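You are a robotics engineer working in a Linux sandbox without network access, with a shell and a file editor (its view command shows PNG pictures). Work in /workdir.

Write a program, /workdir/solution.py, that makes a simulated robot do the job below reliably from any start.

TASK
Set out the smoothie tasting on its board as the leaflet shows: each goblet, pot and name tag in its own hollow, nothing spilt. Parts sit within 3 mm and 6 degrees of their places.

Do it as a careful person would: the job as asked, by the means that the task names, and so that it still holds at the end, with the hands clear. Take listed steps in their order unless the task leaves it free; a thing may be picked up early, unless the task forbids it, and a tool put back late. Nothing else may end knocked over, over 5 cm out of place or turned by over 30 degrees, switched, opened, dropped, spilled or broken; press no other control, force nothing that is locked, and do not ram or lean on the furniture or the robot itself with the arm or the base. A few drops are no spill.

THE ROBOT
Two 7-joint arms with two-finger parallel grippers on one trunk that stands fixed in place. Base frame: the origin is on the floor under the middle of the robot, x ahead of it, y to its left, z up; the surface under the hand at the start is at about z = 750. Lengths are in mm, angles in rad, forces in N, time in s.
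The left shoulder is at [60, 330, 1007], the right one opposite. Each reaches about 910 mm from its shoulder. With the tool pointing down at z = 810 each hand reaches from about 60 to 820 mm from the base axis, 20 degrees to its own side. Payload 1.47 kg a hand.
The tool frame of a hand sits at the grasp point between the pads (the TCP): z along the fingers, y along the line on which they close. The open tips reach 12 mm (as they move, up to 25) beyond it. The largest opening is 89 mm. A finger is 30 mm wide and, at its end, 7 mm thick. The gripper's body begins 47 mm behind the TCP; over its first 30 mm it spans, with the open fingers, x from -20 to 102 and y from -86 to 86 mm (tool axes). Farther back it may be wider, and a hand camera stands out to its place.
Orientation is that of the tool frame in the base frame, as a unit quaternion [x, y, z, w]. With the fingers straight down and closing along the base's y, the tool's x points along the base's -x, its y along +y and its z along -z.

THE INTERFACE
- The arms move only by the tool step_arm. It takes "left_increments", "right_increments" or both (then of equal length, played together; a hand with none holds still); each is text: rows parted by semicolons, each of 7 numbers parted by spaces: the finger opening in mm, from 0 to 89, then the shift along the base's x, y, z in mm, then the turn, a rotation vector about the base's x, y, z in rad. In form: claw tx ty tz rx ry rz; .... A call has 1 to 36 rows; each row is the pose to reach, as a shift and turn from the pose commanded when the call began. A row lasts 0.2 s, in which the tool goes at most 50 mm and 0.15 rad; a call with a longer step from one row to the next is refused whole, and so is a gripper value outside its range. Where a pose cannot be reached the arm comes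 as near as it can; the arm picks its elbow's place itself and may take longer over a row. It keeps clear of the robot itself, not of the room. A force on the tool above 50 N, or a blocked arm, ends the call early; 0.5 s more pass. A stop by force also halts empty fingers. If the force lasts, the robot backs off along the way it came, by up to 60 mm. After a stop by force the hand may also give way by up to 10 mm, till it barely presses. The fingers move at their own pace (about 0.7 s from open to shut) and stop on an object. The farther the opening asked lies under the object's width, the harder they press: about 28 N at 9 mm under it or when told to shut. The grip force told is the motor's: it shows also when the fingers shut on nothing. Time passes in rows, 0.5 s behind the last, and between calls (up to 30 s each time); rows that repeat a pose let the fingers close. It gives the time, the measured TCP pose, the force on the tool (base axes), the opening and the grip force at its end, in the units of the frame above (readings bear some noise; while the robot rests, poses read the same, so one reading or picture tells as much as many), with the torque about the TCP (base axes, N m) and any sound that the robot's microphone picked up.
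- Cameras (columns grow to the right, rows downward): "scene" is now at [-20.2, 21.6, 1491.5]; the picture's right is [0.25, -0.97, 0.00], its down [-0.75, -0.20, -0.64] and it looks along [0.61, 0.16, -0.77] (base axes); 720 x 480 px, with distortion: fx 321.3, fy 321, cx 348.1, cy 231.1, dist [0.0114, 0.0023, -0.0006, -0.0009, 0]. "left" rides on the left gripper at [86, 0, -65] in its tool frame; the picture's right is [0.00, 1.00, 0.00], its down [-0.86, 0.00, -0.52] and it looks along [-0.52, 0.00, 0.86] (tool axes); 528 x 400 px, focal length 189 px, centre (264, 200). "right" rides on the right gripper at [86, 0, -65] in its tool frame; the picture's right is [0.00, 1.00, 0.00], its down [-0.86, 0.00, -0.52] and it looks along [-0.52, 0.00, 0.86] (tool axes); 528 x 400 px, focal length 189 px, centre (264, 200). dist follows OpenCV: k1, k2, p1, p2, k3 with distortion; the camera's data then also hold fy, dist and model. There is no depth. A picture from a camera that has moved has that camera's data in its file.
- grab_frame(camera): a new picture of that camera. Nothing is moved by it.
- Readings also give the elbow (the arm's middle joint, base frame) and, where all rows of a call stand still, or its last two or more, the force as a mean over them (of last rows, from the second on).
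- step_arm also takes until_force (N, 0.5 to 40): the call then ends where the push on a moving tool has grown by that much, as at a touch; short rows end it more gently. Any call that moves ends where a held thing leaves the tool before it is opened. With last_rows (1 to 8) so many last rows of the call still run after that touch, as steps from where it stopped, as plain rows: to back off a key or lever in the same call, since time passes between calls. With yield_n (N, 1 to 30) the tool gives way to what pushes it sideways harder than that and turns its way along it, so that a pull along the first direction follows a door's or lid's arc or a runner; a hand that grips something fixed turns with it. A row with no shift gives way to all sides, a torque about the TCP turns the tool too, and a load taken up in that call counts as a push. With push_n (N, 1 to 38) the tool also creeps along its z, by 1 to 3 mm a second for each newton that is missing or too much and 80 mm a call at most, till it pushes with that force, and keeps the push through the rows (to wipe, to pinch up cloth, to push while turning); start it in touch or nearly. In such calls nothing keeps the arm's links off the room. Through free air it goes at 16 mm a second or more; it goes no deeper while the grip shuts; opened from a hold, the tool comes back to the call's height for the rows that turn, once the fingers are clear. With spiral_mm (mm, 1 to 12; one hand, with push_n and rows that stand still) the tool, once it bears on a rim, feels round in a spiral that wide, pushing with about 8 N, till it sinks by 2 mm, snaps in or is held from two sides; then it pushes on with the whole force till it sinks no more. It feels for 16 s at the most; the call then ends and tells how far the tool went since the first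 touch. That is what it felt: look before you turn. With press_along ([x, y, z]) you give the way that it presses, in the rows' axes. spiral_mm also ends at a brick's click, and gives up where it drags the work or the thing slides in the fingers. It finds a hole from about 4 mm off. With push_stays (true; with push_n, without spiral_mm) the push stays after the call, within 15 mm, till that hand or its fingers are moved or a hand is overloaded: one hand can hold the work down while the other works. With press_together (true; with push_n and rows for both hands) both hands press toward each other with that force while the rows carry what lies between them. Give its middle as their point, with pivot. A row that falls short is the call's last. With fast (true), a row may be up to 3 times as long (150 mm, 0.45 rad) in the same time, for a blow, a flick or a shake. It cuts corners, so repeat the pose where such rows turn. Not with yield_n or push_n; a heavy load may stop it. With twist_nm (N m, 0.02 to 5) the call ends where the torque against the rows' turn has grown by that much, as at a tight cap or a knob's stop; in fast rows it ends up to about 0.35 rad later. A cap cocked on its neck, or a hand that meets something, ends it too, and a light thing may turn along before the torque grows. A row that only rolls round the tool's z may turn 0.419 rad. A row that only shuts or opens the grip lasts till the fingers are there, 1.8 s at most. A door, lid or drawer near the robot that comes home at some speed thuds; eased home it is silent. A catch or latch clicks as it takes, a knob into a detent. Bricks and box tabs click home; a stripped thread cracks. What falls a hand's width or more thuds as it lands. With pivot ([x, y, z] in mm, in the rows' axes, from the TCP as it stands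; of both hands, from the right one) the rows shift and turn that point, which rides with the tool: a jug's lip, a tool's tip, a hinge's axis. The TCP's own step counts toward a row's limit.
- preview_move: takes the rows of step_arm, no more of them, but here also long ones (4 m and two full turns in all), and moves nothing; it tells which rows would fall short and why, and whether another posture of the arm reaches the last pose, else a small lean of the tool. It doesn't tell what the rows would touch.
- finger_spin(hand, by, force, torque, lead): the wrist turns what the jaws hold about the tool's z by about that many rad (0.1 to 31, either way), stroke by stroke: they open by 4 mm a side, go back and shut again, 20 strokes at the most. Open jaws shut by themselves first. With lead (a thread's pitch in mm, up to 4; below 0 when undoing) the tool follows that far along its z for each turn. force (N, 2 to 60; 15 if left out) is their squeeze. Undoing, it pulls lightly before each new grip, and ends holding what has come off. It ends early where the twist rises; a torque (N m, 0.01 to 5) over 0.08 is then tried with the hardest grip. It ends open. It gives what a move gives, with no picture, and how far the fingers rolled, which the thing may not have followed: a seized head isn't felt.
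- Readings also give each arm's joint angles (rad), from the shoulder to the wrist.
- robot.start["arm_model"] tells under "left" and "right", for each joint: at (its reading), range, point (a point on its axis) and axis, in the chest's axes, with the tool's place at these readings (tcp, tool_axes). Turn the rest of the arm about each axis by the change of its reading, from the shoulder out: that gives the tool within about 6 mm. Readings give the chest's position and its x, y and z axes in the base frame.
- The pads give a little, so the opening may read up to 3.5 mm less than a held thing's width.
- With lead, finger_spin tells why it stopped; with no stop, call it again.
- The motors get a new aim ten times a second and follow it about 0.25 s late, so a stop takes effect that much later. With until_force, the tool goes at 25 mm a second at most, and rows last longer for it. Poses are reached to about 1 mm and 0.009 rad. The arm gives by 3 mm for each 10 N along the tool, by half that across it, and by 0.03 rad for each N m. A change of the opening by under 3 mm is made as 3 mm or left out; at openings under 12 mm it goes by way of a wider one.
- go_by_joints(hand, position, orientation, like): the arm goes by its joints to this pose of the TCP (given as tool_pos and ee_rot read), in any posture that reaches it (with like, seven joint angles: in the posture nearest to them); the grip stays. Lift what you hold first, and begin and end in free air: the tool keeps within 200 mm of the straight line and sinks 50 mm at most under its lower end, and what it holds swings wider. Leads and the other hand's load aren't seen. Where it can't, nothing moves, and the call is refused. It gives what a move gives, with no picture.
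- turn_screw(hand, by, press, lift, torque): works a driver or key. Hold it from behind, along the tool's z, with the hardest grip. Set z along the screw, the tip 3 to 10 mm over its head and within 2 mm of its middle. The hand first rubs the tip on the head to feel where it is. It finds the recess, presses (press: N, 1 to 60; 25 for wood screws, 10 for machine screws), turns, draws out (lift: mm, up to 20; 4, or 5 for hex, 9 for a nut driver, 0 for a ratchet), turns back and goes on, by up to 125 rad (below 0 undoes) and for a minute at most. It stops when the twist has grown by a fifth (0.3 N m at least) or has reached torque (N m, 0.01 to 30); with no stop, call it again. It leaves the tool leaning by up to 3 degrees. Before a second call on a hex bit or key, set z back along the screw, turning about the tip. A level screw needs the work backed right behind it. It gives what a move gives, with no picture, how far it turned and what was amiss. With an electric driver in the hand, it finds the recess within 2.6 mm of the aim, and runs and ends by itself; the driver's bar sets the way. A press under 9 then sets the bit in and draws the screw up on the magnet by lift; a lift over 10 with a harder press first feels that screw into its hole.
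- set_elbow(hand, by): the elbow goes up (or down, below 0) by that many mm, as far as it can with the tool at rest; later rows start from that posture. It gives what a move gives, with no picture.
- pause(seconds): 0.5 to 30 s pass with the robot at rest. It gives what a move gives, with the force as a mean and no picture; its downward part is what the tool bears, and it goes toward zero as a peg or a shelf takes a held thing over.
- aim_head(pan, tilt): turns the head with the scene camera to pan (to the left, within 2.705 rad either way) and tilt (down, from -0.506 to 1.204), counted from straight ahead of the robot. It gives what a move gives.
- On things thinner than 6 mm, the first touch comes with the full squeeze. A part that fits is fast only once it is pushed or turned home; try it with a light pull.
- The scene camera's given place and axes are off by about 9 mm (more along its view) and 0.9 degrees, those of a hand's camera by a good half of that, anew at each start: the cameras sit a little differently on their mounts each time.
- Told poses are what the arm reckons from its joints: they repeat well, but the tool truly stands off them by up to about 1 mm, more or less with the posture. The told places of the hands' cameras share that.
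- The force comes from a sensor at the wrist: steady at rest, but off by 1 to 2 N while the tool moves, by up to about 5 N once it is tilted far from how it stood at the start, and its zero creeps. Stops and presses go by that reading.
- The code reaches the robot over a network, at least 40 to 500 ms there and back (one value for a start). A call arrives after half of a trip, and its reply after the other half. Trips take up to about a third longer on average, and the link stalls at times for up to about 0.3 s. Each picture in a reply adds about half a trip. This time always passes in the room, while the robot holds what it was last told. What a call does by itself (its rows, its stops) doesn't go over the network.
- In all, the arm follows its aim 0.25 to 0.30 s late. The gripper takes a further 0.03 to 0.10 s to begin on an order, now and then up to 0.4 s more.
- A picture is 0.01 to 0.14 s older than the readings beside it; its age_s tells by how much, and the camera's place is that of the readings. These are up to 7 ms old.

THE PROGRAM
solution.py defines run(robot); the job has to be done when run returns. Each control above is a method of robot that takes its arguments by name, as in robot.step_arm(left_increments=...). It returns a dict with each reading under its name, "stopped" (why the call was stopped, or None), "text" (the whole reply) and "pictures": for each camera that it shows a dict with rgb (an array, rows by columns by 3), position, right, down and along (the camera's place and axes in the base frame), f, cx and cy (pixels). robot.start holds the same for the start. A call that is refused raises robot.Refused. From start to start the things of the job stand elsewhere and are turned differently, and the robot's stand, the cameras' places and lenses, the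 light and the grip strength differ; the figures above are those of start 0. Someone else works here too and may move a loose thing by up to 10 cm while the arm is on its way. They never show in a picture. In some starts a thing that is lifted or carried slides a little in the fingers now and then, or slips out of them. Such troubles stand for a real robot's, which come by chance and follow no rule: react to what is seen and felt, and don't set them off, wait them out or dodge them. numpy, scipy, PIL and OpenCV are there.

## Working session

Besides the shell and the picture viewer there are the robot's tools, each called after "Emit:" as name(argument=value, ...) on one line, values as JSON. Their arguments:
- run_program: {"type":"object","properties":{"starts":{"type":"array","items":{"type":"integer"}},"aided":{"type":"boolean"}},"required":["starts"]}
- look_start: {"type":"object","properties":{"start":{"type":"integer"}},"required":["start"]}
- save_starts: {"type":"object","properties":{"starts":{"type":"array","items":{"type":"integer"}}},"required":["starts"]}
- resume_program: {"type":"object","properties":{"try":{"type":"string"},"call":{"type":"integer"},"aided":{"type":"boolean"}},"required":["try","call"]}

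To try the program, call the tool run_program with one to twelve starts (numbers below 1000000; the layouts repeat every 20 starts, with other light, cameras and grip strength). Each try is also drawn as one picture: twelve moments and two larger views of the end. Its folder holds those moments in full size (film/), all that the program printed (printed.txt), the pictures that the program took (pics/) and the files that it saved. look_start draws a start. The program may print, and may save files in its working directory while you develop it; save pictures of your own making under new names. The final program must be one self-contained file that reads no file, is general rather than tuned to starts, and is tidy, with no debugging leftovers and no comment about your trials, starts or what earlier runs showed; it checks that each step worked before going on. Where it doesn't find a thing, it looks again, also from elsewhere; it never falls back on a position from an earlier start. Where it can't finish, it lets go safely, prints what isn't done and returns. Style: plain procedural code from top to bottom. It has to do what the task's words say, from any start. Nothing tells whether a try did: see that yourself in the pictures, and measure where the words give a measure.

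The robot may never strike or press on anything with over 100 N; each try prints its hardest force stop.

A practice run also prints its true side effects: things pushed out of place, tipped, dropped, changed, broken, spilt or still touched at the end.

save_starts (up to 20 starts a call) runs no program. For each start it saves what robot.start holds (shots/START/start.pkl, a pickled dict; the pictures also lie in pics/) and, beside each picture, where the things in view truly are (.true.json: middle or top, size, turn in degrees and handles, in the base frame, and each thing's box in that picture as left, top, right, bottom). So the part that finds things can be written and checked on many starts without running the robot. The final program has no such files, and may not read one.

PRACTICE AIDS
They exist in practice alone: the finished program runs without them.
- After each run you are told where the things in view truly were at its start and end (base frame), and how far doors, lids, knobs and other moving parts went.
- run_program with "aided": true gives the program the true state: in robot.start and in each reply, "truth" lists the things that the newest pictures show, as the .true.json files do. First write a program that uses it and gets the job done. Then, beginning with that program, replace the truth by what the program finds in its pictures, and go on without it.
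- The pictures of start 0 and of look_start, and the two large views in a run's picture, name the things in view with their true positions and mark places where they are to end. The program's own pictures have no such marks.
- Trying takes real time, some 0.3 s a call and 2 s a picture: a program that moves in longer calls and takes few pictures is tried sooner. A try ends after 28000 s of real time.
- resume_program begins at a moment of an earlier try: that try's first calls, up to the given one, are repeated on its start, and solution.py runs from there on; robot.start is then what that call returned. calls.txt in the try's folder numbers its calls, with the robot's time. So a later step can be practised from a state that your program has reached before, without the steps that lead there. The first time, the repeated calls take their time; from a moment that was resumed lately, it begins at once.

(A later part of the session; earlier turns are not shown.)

Emit:
run_program(starts=[5,11,102,103,104,106,107,109,112,117,118,119], aided=true)

```text
start 5: the program ran to its end; ended at 350 s after 294 calls; force stops 0; side effects: none; picture: runs/012_start5/film.png
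truly, at the start (base frame, mm): tasting board middle [546.0, 69.0, 761.0], turned -90.0 degrees; red-stemmed goblet middle [714.0, 394.0, 806.0], turned -90.0 degrees; date pot middle [624.0, -259.0, 769.0], turned -90.0 degrees; date name tag middle [720.0, -166.0, 776.0], turned -90.0 degrees; blue-stemmed goblet middle [599.0, 304.0, 806.0], turned -90.0 degrees; sesame pot middle [752.0, -259.0, 769.0], turned -90.0 degrees; sesame name tag middle [558.0, -166.0, 776.0], turned -90.0 degrees; green-stemmed goblet middle [714.0, 304.0, 806.0], turned -90.0 degrees; mango pot middle [560.0, -259.0, 769.0], turned -90.0 degrees; mango name tag middle [666.0, -166.0, 776.0], turned -90.0 degrees; yellow-stemmed goblet middle [599.0, 394.0, 806.0], turned -90.0 degrees; berry pot middle [688.0, -259.0, 769.0], turned -90.0 degrees; berry name tag middle [612.0, -166.0, 776.0], turned -90.0 degrees; garnish tray middle [656.0, -211.0, 757.0], turned -90.0 degrees; goblet tray middle [656.0, 349.0, 756.0], turned -90.0 degrees
truly, at the end (base frame, mm): tasting board middle [546.0, 69.0, 761.0], turned -90.0 degrees; red-stemmed goblet middle [596.0, 174.0, 815.0], turned -91.0 degrees; date pot middle [530.0, 174.0, 778.0], turned -90.0 degrees; date name tag middle [482.0, 174.0, 785.0], turned -90.0 degrees; blue-stemmed goblet middle [596.0, 103.0, 815.0], turned -90.0 degrees; sesame pot middle [531.0, 104.0, 778.0], turned -89.0 degrees; sesame name tag middle [482.0, 104.0, 785.0], turned -90.0 degrees; green-stemmed goblet middle [596.0, 34.0, 815.0], turned -91.0 degrees; mango pot middle [531.0, 34.0, 778.0], turned -90.0 degrees; mango name tag middle [482.0, 34.0, 785.0], turned -90.0 degrees; yellow-stemmed goblet middle [597.0, -36.0, 815.0], turned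 -87.0 degrees; berry pot middle [530.0, -36.0, 778.0], turned -90.0 degrees; berry name tag middle [482.0, -35.0, 785.0], turned -90.0 degrees; goblet tray middle [656.0, 349.0, 756.0], turned -90.0 degrees
The tasting is set out.

start 11: the program ran to its end; ended at 460 s after 385 calls; force stops 0; side effects: spilled 41 ml or g; something was spilt; picture: runs/012_start11/film.png
truly, at the start (base frame, mm): tasting board middle [446.0, 169.0, 761.0], turned -90.0 degrees; red-stemmed goblet middle [614.0, 494.0, 806.0], turned -90.0 degrees; date pot middle [524.0, -159.0, 769.0], turned -90.0 degrees; date name tag middle [620.0, -66.0, 776.0], turned -90.0 degrees; blue-stemmed goblet middle [499.0, 404.0, 806.0], turned -90.0 degrees; sesame pot middle [652.0, -159.0, 769.0], turned -90.0 degrees; sesame name tag middle [458.0, -66.0, 776.0], turned -90.0 degrees; green-stemmed goblet middle [614.0, 404.0, 806.0], turned -90.0 degrees; mango pot middle [460.0, -159.0, 769.0], turned -90.0 degrees; mango name tag middle [566.0, -66.0, 776.0], turned -90.0 degrees; yellow-stemmed goblet middle [499.0, 494.0, 806.0], turned -90.0 degrees; berry pot middle [588.0, -159.0, 769.0], turned -90.0 degrees; berry name tag middle [512.0, -66.0, 776.0], turned -90.0 degrees; garnish tray middle [556.0, -111.0, 757.0], turned -90.0 degrees; goblet tray middle [556.0, 449.0, 756.0], turned -90.0 degrees; smoothie tasting leaflet middle [806.0, 169.0, 883.0], turned -90.0 degrees
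truly, at the end (base frame, mm): tasting board middle [446.0, 169.0, 761.0], turned -90.0 degrees; red-stemmed goblet middle [496.0, 274.0, 815.0], turned -90.0 degrees; date pot middle [429.0, 274.0, 778.0], turned -60.0 degrees; date name tag middle [382.0, 274.0, 785.0], turned -90.0 degrees; blue-stemmed goblet middle [496.0, 203.0, 815.0], turned -90.0 degrees; sesame pot middle [652.0, -159.0, 769.0], turned -90.0 degrees; sesame name tag middle [458.0, -66.0, 776.0], turned -90.0 degrees; green-stemmed goblet middle [496.0, 135.0, 815.0], turned -102.0 degrees; mango pot middle [431.0, 134.0, 778.0], turned -91.0 degrees; mango name tag middle [566.0, -66.0, 776.0], turned -90.0 degrees; yellow-stemmed goblet middle [556.0, 24.0, 776.0], turned 114.0 degrees; berry pot middle [430.0, 64.0, 778.0], turned -121.0 degrees; berry name tag middle [512.0, -66.0, 776.0], turned -90.0 degrees; goblet tray middle [556.0, 449.0, 756.0], turned -90.0 degrees
Not done: the blue pot, the blue tag, the green tag, the yellow tag.

start 102: the program ran to its end; ended at 406 s after 306 calls; force stops 0; side effects: none; picture: runs/012_start102/film.png
truly, at the start (base frame, mm): tasting board middle [396.0, 119.0, 761.0], turned -90.0 degrees; red-stemmed goblet middle [564.0, 444.0, 806.0], turned -90.0 degrees; date pot middle [474.0, -209.0, 769.0], turned -90.0 degrees; date name tag middle [570.0, -116.0, 776.0], turned -90.0 degrees; blue-stemmed goblet middle [449.0, 354.0, 806.0], turned -90.0 degrees; sesame pot middle [602.0, -209.0, 769.0], turned -90.0 degrees; sesame name tag middle [408.0, -116.0, 776.0], turned -90.0 degrees; green-stemmed goblet middle [564.0, 354.0, 806.0], turned -90.0 degrees; mango pot middle [410.0, -209.0, 769.0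], turned -90.0 degrees; mango name tag middle [516.0, -116.0, 776.0], turned -90.0 degrees; yellow-stemmed goblet middle [449.0, 444.0, 806.0], turned -90.0 degrees; berry pot middle [538.0, -209.0, 769.0], turned -90.0 degrees; berry name tag middle [462.0, -116.0, 776.0], turned -90.0 degrees; garnish tray middle [506.0, -161.0, 757.0], turned -90.0 degrees; smoothie tasting leaflet middle [756.0, 119.0, 883.0], turned -90.0 degrees; goblet tray middle [506.0, 399.0, 756.0], turned -90.0 degrees
truly, at the end (base frame, mm): tasting board middle [396.0, 119.0, 761.0], turned -90.0 degrees; red-stemmed goblet middle [446.0, 224.0, 815.0], turned -90.0 degrees; date pot middle [380.0, 224.0, 778.0], turned -90.0 degrees; date name tag middle [331.0, 224.0, 785.0], turned -90.0 degrees; blue-stemmed goblet middle [446.0, 155.0, 815.0], turned -90.0 degrees; sesame pot middle [381.0, 154.0, 778.0], turned -90.0 degrees; sesame name tag middle [332.0, 154.0, 785.0], turned -90.0 degrees; green-stemmed goblet middle [447.0, 84.0, 815.0], turned -90.0 degrees; mango pot middle [381.0, 84.0, 778.0], turned -90.0 degrees; mango name tag middle [332.0, 85.0, 785.0], turned -90.0 degrees; yellow-stemmed goblet middle [446.0, 14.0, 815.0], turned -90.0 degrees; berry pot middle [379.0, 14.0, 778.0], turned -90.0 degrees; berry name tag middle [333.0, 15.0, 785.0], turned -90.0 degrees; goblet tray middle [506.0, 399.0, 756.0], turned -90.0 degrees; garnish tray middle [506.0, -161.0, 757.0], turned -90.0 degrees
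The tasting is set out.

start 103: the program ran to its end; ended at 424 s after 300 calls; force stops 0; side effects: none; picture: runs/012_start103/film.png
truly, at the start (base frame, mm): tasting board middle [496.0, 69.0, 761.0], turned -90.0 degrees; red-stemmed goblet middle [664.0, 394.0, 806.0], turned -90.0 degrees; date pot middle [574.0, -259.0, 769.0], turned -90.0 degrees; date name tag middle [670.0, -166.0, 776.0], turned -90.0 degrees; blue-stemmed goblet middle [549.0, 304.0, 806.0], turned -90.0 degrees; sesame pot middle [702.0, -259.0, 769.0], turned -90.0 degrees; sesame name tag middle [508.0, -166.0, 776.0], turned -90.0 degrees; green-stemmed goblet middle [664.0, 304.0, 806.0], turned -90.0 degrees; mango pot middle [510.0, -259.0, 769.0], turned -90.0 degrees; mango name tag middle [616.0, -166.0, 776.0], turned -90.0 degrees; yellow-stemmed goblet middle [549.0, 394.0, 806.0], turned -90.0 degrees; berry pot middle [638.0, -259.0, 769.0], turned -90.0 degrees; berry name tag middle [562.0, -166.0, 776.0], turned -90.0 degrees; garnish tray middle [606.0, -211.0, 757.0], turned -90.0 degrees
truly, at the end (base frame, mm): tasting board middle [496.0, 69.0, 761.0], turned -90.0 degrees; red-stemmed goblet middle [546.0, 173.0, 815.0], turned -90.0 degrees; date pot middle [480.0, 174.0, 778.0], turned -64.0 degrees; date name tag middle [432.0, 174.0, 785.0], turned -89.0 degrees; blue-stemmed goblet middle [546.0, 103.0, 815.0], turned -90.0 degrees; sesame pot middle [480.0, 104.0, 778.0], turned -90.0 degrees; sesame name tag middle [432.0, 104.0, 785.0], turned -90.0 degrees; green-stemmed goblet middle [546.0, 34.0, 815.0], turned -90.0 degrees; mango pot middle [481.0, 34.0, 778.0], turned -90.0 degrees; mango name tag middle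 [432.0, 34.0, 785.0], turned -90.0 degrees; yellow-stemmed goblet middle [545.0, -36.0, 815.0], turned -90.0 degrees; berry pot middle [480.0, -36.0, 778.0], turned -90.0 degrees; berry name tag middle [432.0, -36.0, 785.0], turned -90.0 degrees; goblet tray middle [606.0, 349.0, 756.0], turned -90.0 degrees
The tasting is set out.

start 104: the program ran to its end; ended at 479 s after 307 calls; force stops 0; side effects: none; picture: runs/012_start104/film.png
truly, at the start (base frame, mm): tasting board middle [496.0, 19.0, 761.0], turned -90.0 degrees; red-stemmed goblet middle [664.0, 344.0, 806.0], turned -90.0 degrees; date pot middle [574.0, -309.0, 769.0], turned -90.0 degrees; date name tag middle [670.0, -216.0, 776.0], turned -90.0 degrees; blue-stemmed goblet middle [549.0, 254.0, 806.0], turned -90.0 degrees; sesame pot middle [702.0, -309.0, 769.0], turned -90.0 degrees; sesame name tag middle [508.0, -216.0, 776.0], turned -90.0 degrees; green-stemmed goblet middle [664.0, 254.0, 806.0], turned -90.0 degrees; mango pot middle [510.0, -309.0, 769.0], turned -90.0 degrees; mango name tag middle [616.0, -216.0, 776.0], turned -90.0 degrees; yellow-stemmed goblet middle [549.0, 344.0, 806.0], turned -90.0 degrees; berry pot middle [638.0, -309.0, 769.0], turned -90.0 degrees; berry name tag middle [562.0, -216.0, 776.0], turned -90.0 degrees; garnish tray middle [606.0, -261.0, 757.0], turned -90.0 degrees
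truly, at the end (base frame, mm): tasting board middle [496.0, 19.0, 761.0], turned -90.0 degrees; red-stemmed goblet middle [547.0, 124.0, 815.0], turned -90.0 degrees; date pot middle [480.0, 124.0, 778.0], turned -91.0 degrees; date name tag middle [432.0, 124.0, 785.0], turned -90.0 degrees; blue-stemmed goblet middle [547.0, 54.0, 815.0], turned -90.0 degrees; sesame pot middle [481.0, 53.0, 778.0], turned -90.0 degrees; sesame name tag middle [432.0, 54.0, 785.0], turned -90.0 degrees; green-stemmed goblet middle [546.0, -15.0, 815.0], turned -90.0 degrees; mango pot middle [481.0, -16.0, 778.0], turned -89.0 degrees; mango name tag middle [432.0, -16.0, 785.0], turned -90.0 degrees; yellow-stemmed goblet middle [546.0, -86.0, 815.0], turned -90.0 degrees; berry pot middle [480.0, -86.0, 778.0], turned -91.0 degrees; berry name tag middle [432.0, -86.0, 785.0], turned -90.0 degrees; goblet tray middle [606.0, 299.0, 756.0], turned -90.0 degrees; garnish tray middle [606.0, -261.0, 757.0], turned -90.0 degrees
The tasting is set out.

start 106: the program ran to its end; ended at 405 s after 304 calls; force stops 0; side effects: none; picture: runs/012_start106/film.png
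truly, at the start (base frame, mm): tasting board middle [546.0, 169.0, 761.0], turned -90.0 degrees; red-stemmed goblet middle [714.0, 494.0, 806.0], turned -90.0 degrees; date pot middle [624.0, -159.0, 769.0], turned -90.0 degrees; date name tag middle [720.0, -66.0, 776.0], turned -90.0 degrees; blue-stemmed goblet middle [599.0, 404.0, 806.0], turned -90.0 degrees; sesame pot middle [752.0, -159.0, 769.0], turned -90.0 degrees; sesame name tag middle [558.0, -66.0, 776.0], turned -90.0 degrees; green-stemmed goblet middle [714.0, 404.0, 806.0], turned -90.0 degrees; mango pot middle [560.0, -159.0, 769.0], turned -90.0 degrees; mango name tag middle [666.0, -66.0, 776.0], turned -90.0 degrees; yellow-stemmed goblet middle [599.0, 494.0, 806.0], turned -90.0 degrees; berry pot middle [688.0, -159.0, 769.0], turned -90.0 degrees; berry name tag middle [612.0, -66.0, 776.0], turned -90.0 degrees; goblet tray middle [656.0, 449.0, 756.0], turned -90.0 degrees; smoothie tasting leaflet middle [906.0, 169.0, 883.0], turned -90.0 degrees; garnish tray middle [656.0, -111.0, 757.0], turned -90.0 degrees
truly, at the end (base frame, mm): tasting board middle [546.0, 169.0, 761.0], turned -90.0 degrees; red-stemmed goblet middle [596.0, 275.0, 815.0], turned -91.0 degrees; date pot middle [529.0, 274.0, 778.0], turned -75.0 degrees; date name tag middle [482.0, 274.0, 785.0], turned -90.0 degrees; blue-stemmed goblet middle [596.0, 204.0, 815.0], turned -90.0 degrees; sesame pot middle [530.0, 205.0, 778.0], turned -90.0 degrees; sesame name tag middle [483.0, 204.0, 785.0], turned -90.0 degrees; green-stemmed goblet middle [597.0, 134.0, 815.0], turned -90.0 degrees; mango pot middle [531.0, 134.0, 778.0], turned -90.0 degrees; mango name tag middle [482.0, 135.0, 785.0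], turned -89.0 degrees; yellow-stemmed goblet middle [596.0, 64.0, 815.0], turned -90.0 degrees; berry pot middle [530.0, 64.0, 778.0], turned -90.0 degrees; berry name tag middle [482.0, 65.0, 785.0], turned -90.0 degrees; goblet tray middle [656.0, 449.0, 756.0], turned -90.0 degrees
The tasting is set out.

start 107: the program ran to its end; ended at 357 s after 294 calls; force stops 0; side effects: none; picture: runs/012_start107/film.png
truly, at the start (base frame, mm): tasting board middle [496.0, 119.0, 761.0], turned -90.0 degrees; red-stemmed goblet middle [663.0, 444.0, 806.0], turned -90.0 degrees; date pot middle [574.0, -209.0, 769.0], turned -90.0 degrees; date name tag middle [670.0, -116.0, 776.0], turned -90.0 degrees; blue-stemmed goblet middle [548.0, 354.0, 806.0], turned -90.0 degrees; sesame pot middle [702.0, -209.0, 769.0], turned -90.0 degrees; sesame name tag middle [508.0, -116.0, 776.0], turned -90.0 degrees; green-stemmed goblet middle [663.0, 354.0, 806.0], turned -90.0 degrees; mango pot middle [510.0, -209.0, 769.0], turned -90.0 degrees; mango name tag middle [616.0, -116.0, 776.0], turned -90.0 degrees; yellow-stemmed goblet middle [548.0, 444.0, 806.0], turned -90.0 degrees; berry pot middle [638.0, -209.0, 769.0], turned -90.0 degrees; berry name tag middle [562.0, -116.0, 776.0], turned -90.0 degrees; garnish tray middle [606.0, -161.0, 757.0], turned -90.0 degrees; goblet tray middle [606.0, 399.0, 756.0], turned -90.0 degrees
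truly, at the end (base frame, mm): tasting board middle [496.0, 119.0, 761.0], turned -90.0 degrees; red-stemmed goblet middle [546.0, 224.0, 815.0], turned -90.0 degrees; date pot middle [480.0, 224.0, 778.0], turned -90.0 degrees; date name tag middle [432.0, 225.0, 785.0], turned -90.0 degrees; blue-stemmed goblet middle [546.0, 154.0, 815.0], turned -90.0 degrees; sesame pot middle [481.0, 154.0, 778.0], turned -90.0 degrees; sesame name tag middle [432.0, 154.0, 785.0], turned -90.0 degrees; green-stemmed goblet middle [546.0, 84.0, 815.0], turned -90.0 degrees; mango pot middle [481.0, 84.0, 778.0], turned -90.0 degrees; mango name tag middle [432.0, 84.0, 785.0], turned -89.0 degrees; yellow-stemmed goblet middle [545.0, 15.0, 815.0], turned -90.0 degrees; berry pot middle [480.0, 14.0, 778.0], turned -90.0 degrees; berry name tag middle [432.0, 14.0, 785.0], turned -90.0 degrees; goblet tray middle [606.0, 399.0, 756.0], turned -90.0 degrees
The tasting is set out.

start 109: the program ran to its end; ended at 444 s after 298 calls; force stops 0; side effects: none; picture: runs/012_start109/film.png
truly, at the start (base frame, mm): tasting board middle [446.0, 69.0, 761.0], turned -90.0 degrees; red-stemmed goblet middle [614.0, 394.0, 806.0], turned -90.0 degrees; date pot middle [524.0, -259.0, 769.0], turned -90.0 degrees; date name tag middle [620.0, -166.0, 776.0], turned -90.0 degrees; blue-stemmed goblet middle [499.0, 304.0, 806.0], turned -90.0 degrees; sesame pot middle [652.0, -259.0, 769.0], turned -90.0 degrees; sesame name tag middle [458.0, -166.0, 776.0], turned -90.0 degrees; green-stemmed goblet middle [614.0, 304.0, 806.0], turned -90.0 degrees; mango pot middle [460.0, -259.0, 769.0], turned -90.0 degrees; mango name tag middle [566.0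, -166.0, 776.0], turned -90.0 degrees; yellow-stemmed goblet middle [499.0, 394.0, 806.0], turned -90.0 degrees; berry pot middle [588.0, -259.0, 769.0], turned -90.0 degrees; berry name tag middle [512.0, -166.0, 776.0], turned -90.0 degrees; garnish tray middle [556.0, -211.0, 757.0], turned -90.0 degrees; goblet tray middle [556.0, 349.0, 756.0], turned -90.0 degrees
truly, at the end (base frame, mm): tasting board middle [446.0, 69.0, 761.0], turned -90.0 degrees; red-stemmed goblet middle [497.0, 174.0, 815.0], turned -90.0 degrees; date pot middle [430.0, 174.0, 778.0], turned -90.0 degrees; date name tag middle [382.0, 174.0, 785.0], turned -90.0 degrees; blue-stemmed goblet middle [496.0, 103.0, 815.0], turned -90.0 degrees; sesame pot middle [431.0, 104.0, 778.0], turned -90.0 degrees; sesame name tag middle [382.0, 104.0, 785.0], turned -90.0 degrees; green-stemmed goblet middle [496.0, 33.0, 815.0], turned -90.0 degrees; mango pot middle [431.0, 33.0, 778.0], turned -90.0 degrees; mango name tag middle [381.0, 34.0, 785.0], turned -90.0 degrees; yellow-stemmed goblet middle [496.0, -36.0, 815.0], turned -90.0 degrees; berry pot middle [431.0, -36.0, 778.0], turned -90.0 degrees; berry name tag middle [382.0, -37.0, 785.0], turned -91.0 degrees; goblet tray middle [556.0, 349.0, 756.0], turned -90.0 degrees; garnish tray middle [556.0, -211.0, 757.0], turned -90.0 degrees
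The tasting is set out.

start 112: the program ran to its end; ended at 475 s after 296 calls; force stops 0; side effects: none; picture: runs/012_start112/film.png
truly, at the start (base frame, mm): tasting board middle [389.0, 18.0, 761.0], turned -88.0 degrees; red-stemmed goblet middle [563.0, 344.0, 806.0], turned -90.0 degrees; date pot middle [474.0, -309.0, 769.0], turned -90.0 degrees; date name tag middle [570.0, -216.0, 776.0], turned -90.0 degrees; blue-stemmed goblet middle [448.0, 254.0, 806.0], turned -90.0 degrees; sesame pot middle [602.0, -309.0, 769.0], turned -90.0 degrees; sesame name tag middle [408.0, -216.0, 776.0], turned -90.0 degrees; green-stemmed goblet middle [563.0, 254.0, 806.0], turned -90.0 degrees; mango pot middle [410.0, -309.0, 769.0], turned -90.0 degrees; mango name tag middle [516.0, -216.0, 776.0], turned -90.0 degrees; yellow-stemmed goblet middle [448.0, 344.0, 806.0], turned -90.0 degrees; berry pot middle [538.0, -309.0, 769.0], turned -90.0 degrees; berry name tag middle [462.0, -216.0, 776.0], turned -90.0 degrees; smoothie tasting leaflet middle [756.0, 19.0, 883.0], turned -90.0 degrees; goblet tray middle [506.0, 299.0, 756.0], turned -90.0 degrees; garnish tray middle [506.0, -261.0, 757.0], turned -90.0 degrees
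truly, at the end (base frame, mm): tasting board middle [389.0, 18.0, 761.0], turned -88.0 degrees; red-stemmed goblet middle [434.0, 125.0, 815.0], turned -79.0 degrees; date pot middle [369.0, 122.0, 778.0], turned -81.0 degrees; date name tag middle [320.0, 120.0, 785.0], turned -87.0 degrees; blue-stemmed goblet middle [438.0, 55.0, 815.0], turned -87.0 degrees; sesame pot middle [372.0, 52.0, 778.0], turned -87.0 degrees; sesame name tag middle [323.0, 50.0, 785.0], turned -88.0 degrees; green-stemmed goblet middle [440.0, -15.0, 815.0], turned -88.0 degrees; mango pot middle [375.0, -17.0, 778.0], turned -88.0 degrees; mango name tag middle [326.0, -19.0, 785.0], turned -87.0 degrees; yellow-stemmed goblet middle [444.0, -85.0, 815.0], turned -87.0 degrees; berry pot middle [377.0, -89.0, 778.0], turned -88.0 degrees; berry name tag middle [329.0, -90.0, 785.0], turned -87.0 degrees; goblet tray middle [506.0, 299.0, 756.0], turned -90.0 degrees; garnish tray middle [506.0, -261.0, 757.0], turned -90.0 degrees
The tasting is set out.

start 117: the program ran to its end; ended at 483 s after 292 calls; force stops 0; side effects: none; picture: runs/012_start117/film.png
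truly, at the start (base frame, mm): tasting board middle [496.0, 69.0, 761.0], turned -90.0 degrees; red-stemmed goblet middle [664.0, 394.0, 806.0], turned -90.0 degrees; date pot middle [574.0, -259.0, 769.0], turned -90.0 degrees; date name tag middle [670.0, -166.0, 776.0], turned -90.0 degrees; blue-stemmed goblet middle [549.0, 304.0, 806.0], turned -90.0 degrees; sesame pot middle [702.0, -259.0, 769.0], turned -90.0 degrees; sesame name tag middle [508.0, -166.0, 776.0], turned -90.0 degrees; green-stemmed goblet middle [664.0, 304.0, 806.0], turned -90.0 degrees; mango pot middle [510.0, -259.0, 769.0], turned -90.0 degrees; mango name tag middle [616.0, -166.0, 776.0], turned -90.0 degrees; yellow-stemmed goblet middle [549.0, 394.0, 806.0], turned -90.0 degrees; berry pot middle [638.0, -259.0, 769.0], turned -90.0 degrees; berry name tag middle [562.0, -166.0, 776.0], turned -90.0 degrees; garnish tray middle [606.0, -211.0, 757.0], turned -90.0 degrees; goblet tray middle [606.0, 349.0, 756.0], turned -90.0 degrees
truly, at the end (base frame, mm): tasting board middle [496.0, 69.0, 761.0], turned -90.0 degrees; red-stemmed goblet middle [547.0, 174.0, 815.0], turned -90.0 degrees; date pot middle [480.0, 174.0, 778.0], turned -90.0 degrees; date name tag middle [432.0, 175.0, 785.0], turned -90.0 degrees; blue-stemmed goblet middle [546.0, 104.0, 815.0], turned -90.0 degrees; sesame pot middle [480.0, 104.0, 778.0], turned -90.0 degrees; sesame name tag middle [432.0, 104.0, 785.0], turned -90.0 degrees; green-stemmed goblet middle [546.0, 34.0, 815.0], turned -91.0 degrees; mango pot middle [480.0, 34.0, 778.0], turned -91.0 degrees; mango name tag middle [432.0, 34.0, 785.0], turned -90.0 degrees; yellow-stemmed goblet middle [546.0, -35.0, 815.0], turned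 -90.0 degrees; berry pot middle [480.0, -36.0, 778.0], turned -90.0 degrees; berry name tag middle [433.0, -36.0, 785.0], turned -90.0 degrees; goblet tray middle [606.0, 349.0, 756.0], turned -90.0 degrees
The tasting is set out.

start 118: the program ran to its end; ended at 367 s after 306 calls; force stops 0; side effects: none; picture: runs/012_start118/film.png
truly, at the start (base frame, mm): tasting board middle [430.0, 120.0, 761.0], turned -92.0 degrees; red-stemmed goblet middle [613.0, 444.0, 806.0], turned -90.0 degrees; date pot middle [524.0, -209.0, 769.0], turned -90.0 degrees; date name tag middle [620.0, -116.0, 776.0], turned -90.0 degrees; blue-stemmed goblet middle [498.0, 354.0, 806.0], turned -90.0 degrees; sesame pot middle [652.0, -209.0, 769.0], turned -90.0 degrees; sesame name tag middle [458.0, -116.0, 776.0], turned -90.0 degrees; green-stemmed goblet middle [613.0, 354.0, 806.0], turned -90.0 degrees; mango pot middle [460.0, -209.0, 769.0], turned -90.0 degrees; mango name tag middle [566.0, -116.0, 776.0], turned -90.0 degrees; yellow-stemmed goblet middle [498.0, 444.0, 806.0], turned -90.0 degrees; berry pot middle [588.0, -209.0, 769.0], turned -90.0 degrees; berry name tag middle [512.0, -116.0, 776.0], turned -90.0 degrees; garnish tray middle [556.0, -161.0, 757.0], turned -90.0 degrees; goblet tray middle [556.0, 399.0, 756.0], turned -90.0 degrees; smoothie tasting leaflet middle [806.0, 119.0, 883.0], turned -90.0 degrees
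truly, at the end (base frame, mm): tasting board middle [430.0, 120.0, 761.0], turned -92.0 degrees; red-stemmed goblet middle [482.0, 224.0, 815.0], turned -92.0 degrees; date pot middle [417.0, 226.0, 778.0], turned -92.0 degrees; date name tag middle [369.0, 227.0, 785.0], turned -92.0 degrees; blue-stemmed goblet middle [481.0, 154.0, 815.0], turned -87.0 degrees; sesame pot middle [416.0, 155.0, 778.0], turned -91.0 degrees; sesame name tag middle [367.0, 157.0, 785.0], turned -92.0 degrees; green-stemmed goblet middle [479.0, 84.0, 815.0], turned -91.0 degrees; mango pot middle [414.0, 86.0, 778.0], turned -90.0 degrees; mango name tag middle [365.0, 88.0, 785.0], turned -91.0 degrees; yellow-stemmed goblet middle [477.0, 14.0, 815.0], turned -91.0 degrees; berry pot middle [412.0, 16.0, 778.0], turned -91.0 degrees; berry name tag middle [363.0, 18.0, 785.0], turned -92.0 degrees; goblet tray middle [556.0, 399.0, 756.0], turned -90.0 degrees
The tasting is set out.

start 119: the program ran to its end; ended at 380 s after 304 calls; force stops 0; side effects: none; picture: runs/012_start119/film.png
truly, at the start (base frame, mm): tasting board middle [446.0, 69.0, 761.0], turned -90.0 degrees; red-stemmed goblet middle [614.0, 394.0, 806.0], turned -90.0 degrees; date pot middle [524.0, -259.0, 769.0], turned -90.0 degrees; date name tag middle [620.0, -166.0, 776.0], turned -90.0 degrees; blue-stemmed goblet middle [499.0, 304.0, 806.0], turned -90.0 degrees; sesame pot middle [652.0, -259.0, 769.0], turned -90.0 degrees; sesame name tag middle [458.0, -166.0, 776.0], turned -90.0 degrees; green-stemmed goblet middle [614.0, 304.0, 806.0], turned -90.0 degrees; mango pot middle [460.0, -259.0, 769.0], turned -90.0 degrees; mango name tag middle [566.0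, -166.0, 776.0], turned -90.0 degrees; yellow-stemmed goblet middle [499.0, 394.0, 806.0], turned -90.0 degrees; berry pot middle [588.0, -259.0, 769.0], turned -90.0 degrees; berry name tag middle [512.0, -166.0, 776.0], turned -90.0 degrees; goblet tray middle [556.0, 349.0, 756.0], turned -90.0 degrees; garnish tray middle [556.0, -211.0, 757.0], turned -90.0 degrees; smoothie tasting leaflet middle [806.0, 69.0, 883.0], turned -90.0 degrees
truly, at the end (base frame, mm): tasting board middle [446.0, 69.0, 761.0], turned -90.0 degrees; red-stemmed goblet middle [496.0, 173.0, 815.0], turned -90.0 degrees; date pot middle [430.0, 175.0, 778.0], turned -90.0 degrees; date name tag middle [382.0, 174.0, 785.0], turned -90.0 degrees; blue-stemmed goblet middle [496.0, 103.0, 815.0], turned -90.0 degrees; sesame pot middle [431.0, 103.0, 778.0], turned -90.0 degrees; sesame name tag middle [382.0, 104.0, 785.0], turned -90.0 degrees; green-stemmed goblet middle [496.0, 33.0, 815.0], turned -90.0 degrees; mango pot middle [431.0, 34.0, 778.0], turned -90.0 degrees; mango name tag middle [382.0, 34.0, 785.0], turned -90.0 degrees; yellow-stemmed goblet middle [496.0, -37.0, 815.0], turned -90.0 degrees; berry pot middle [430.0, -36.0, 778.0], turned -90.0 degrees; berry name tag middle [382.0, -36.0, 785.0], turned -90.0 degrees; goblet tray middle [556.0, 349.0, 756.0], turned -90.0 degrees; garnish tray middle [556.0, -211.0, 757.0], turned -90.0 degrees
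The tasting is set out.
```

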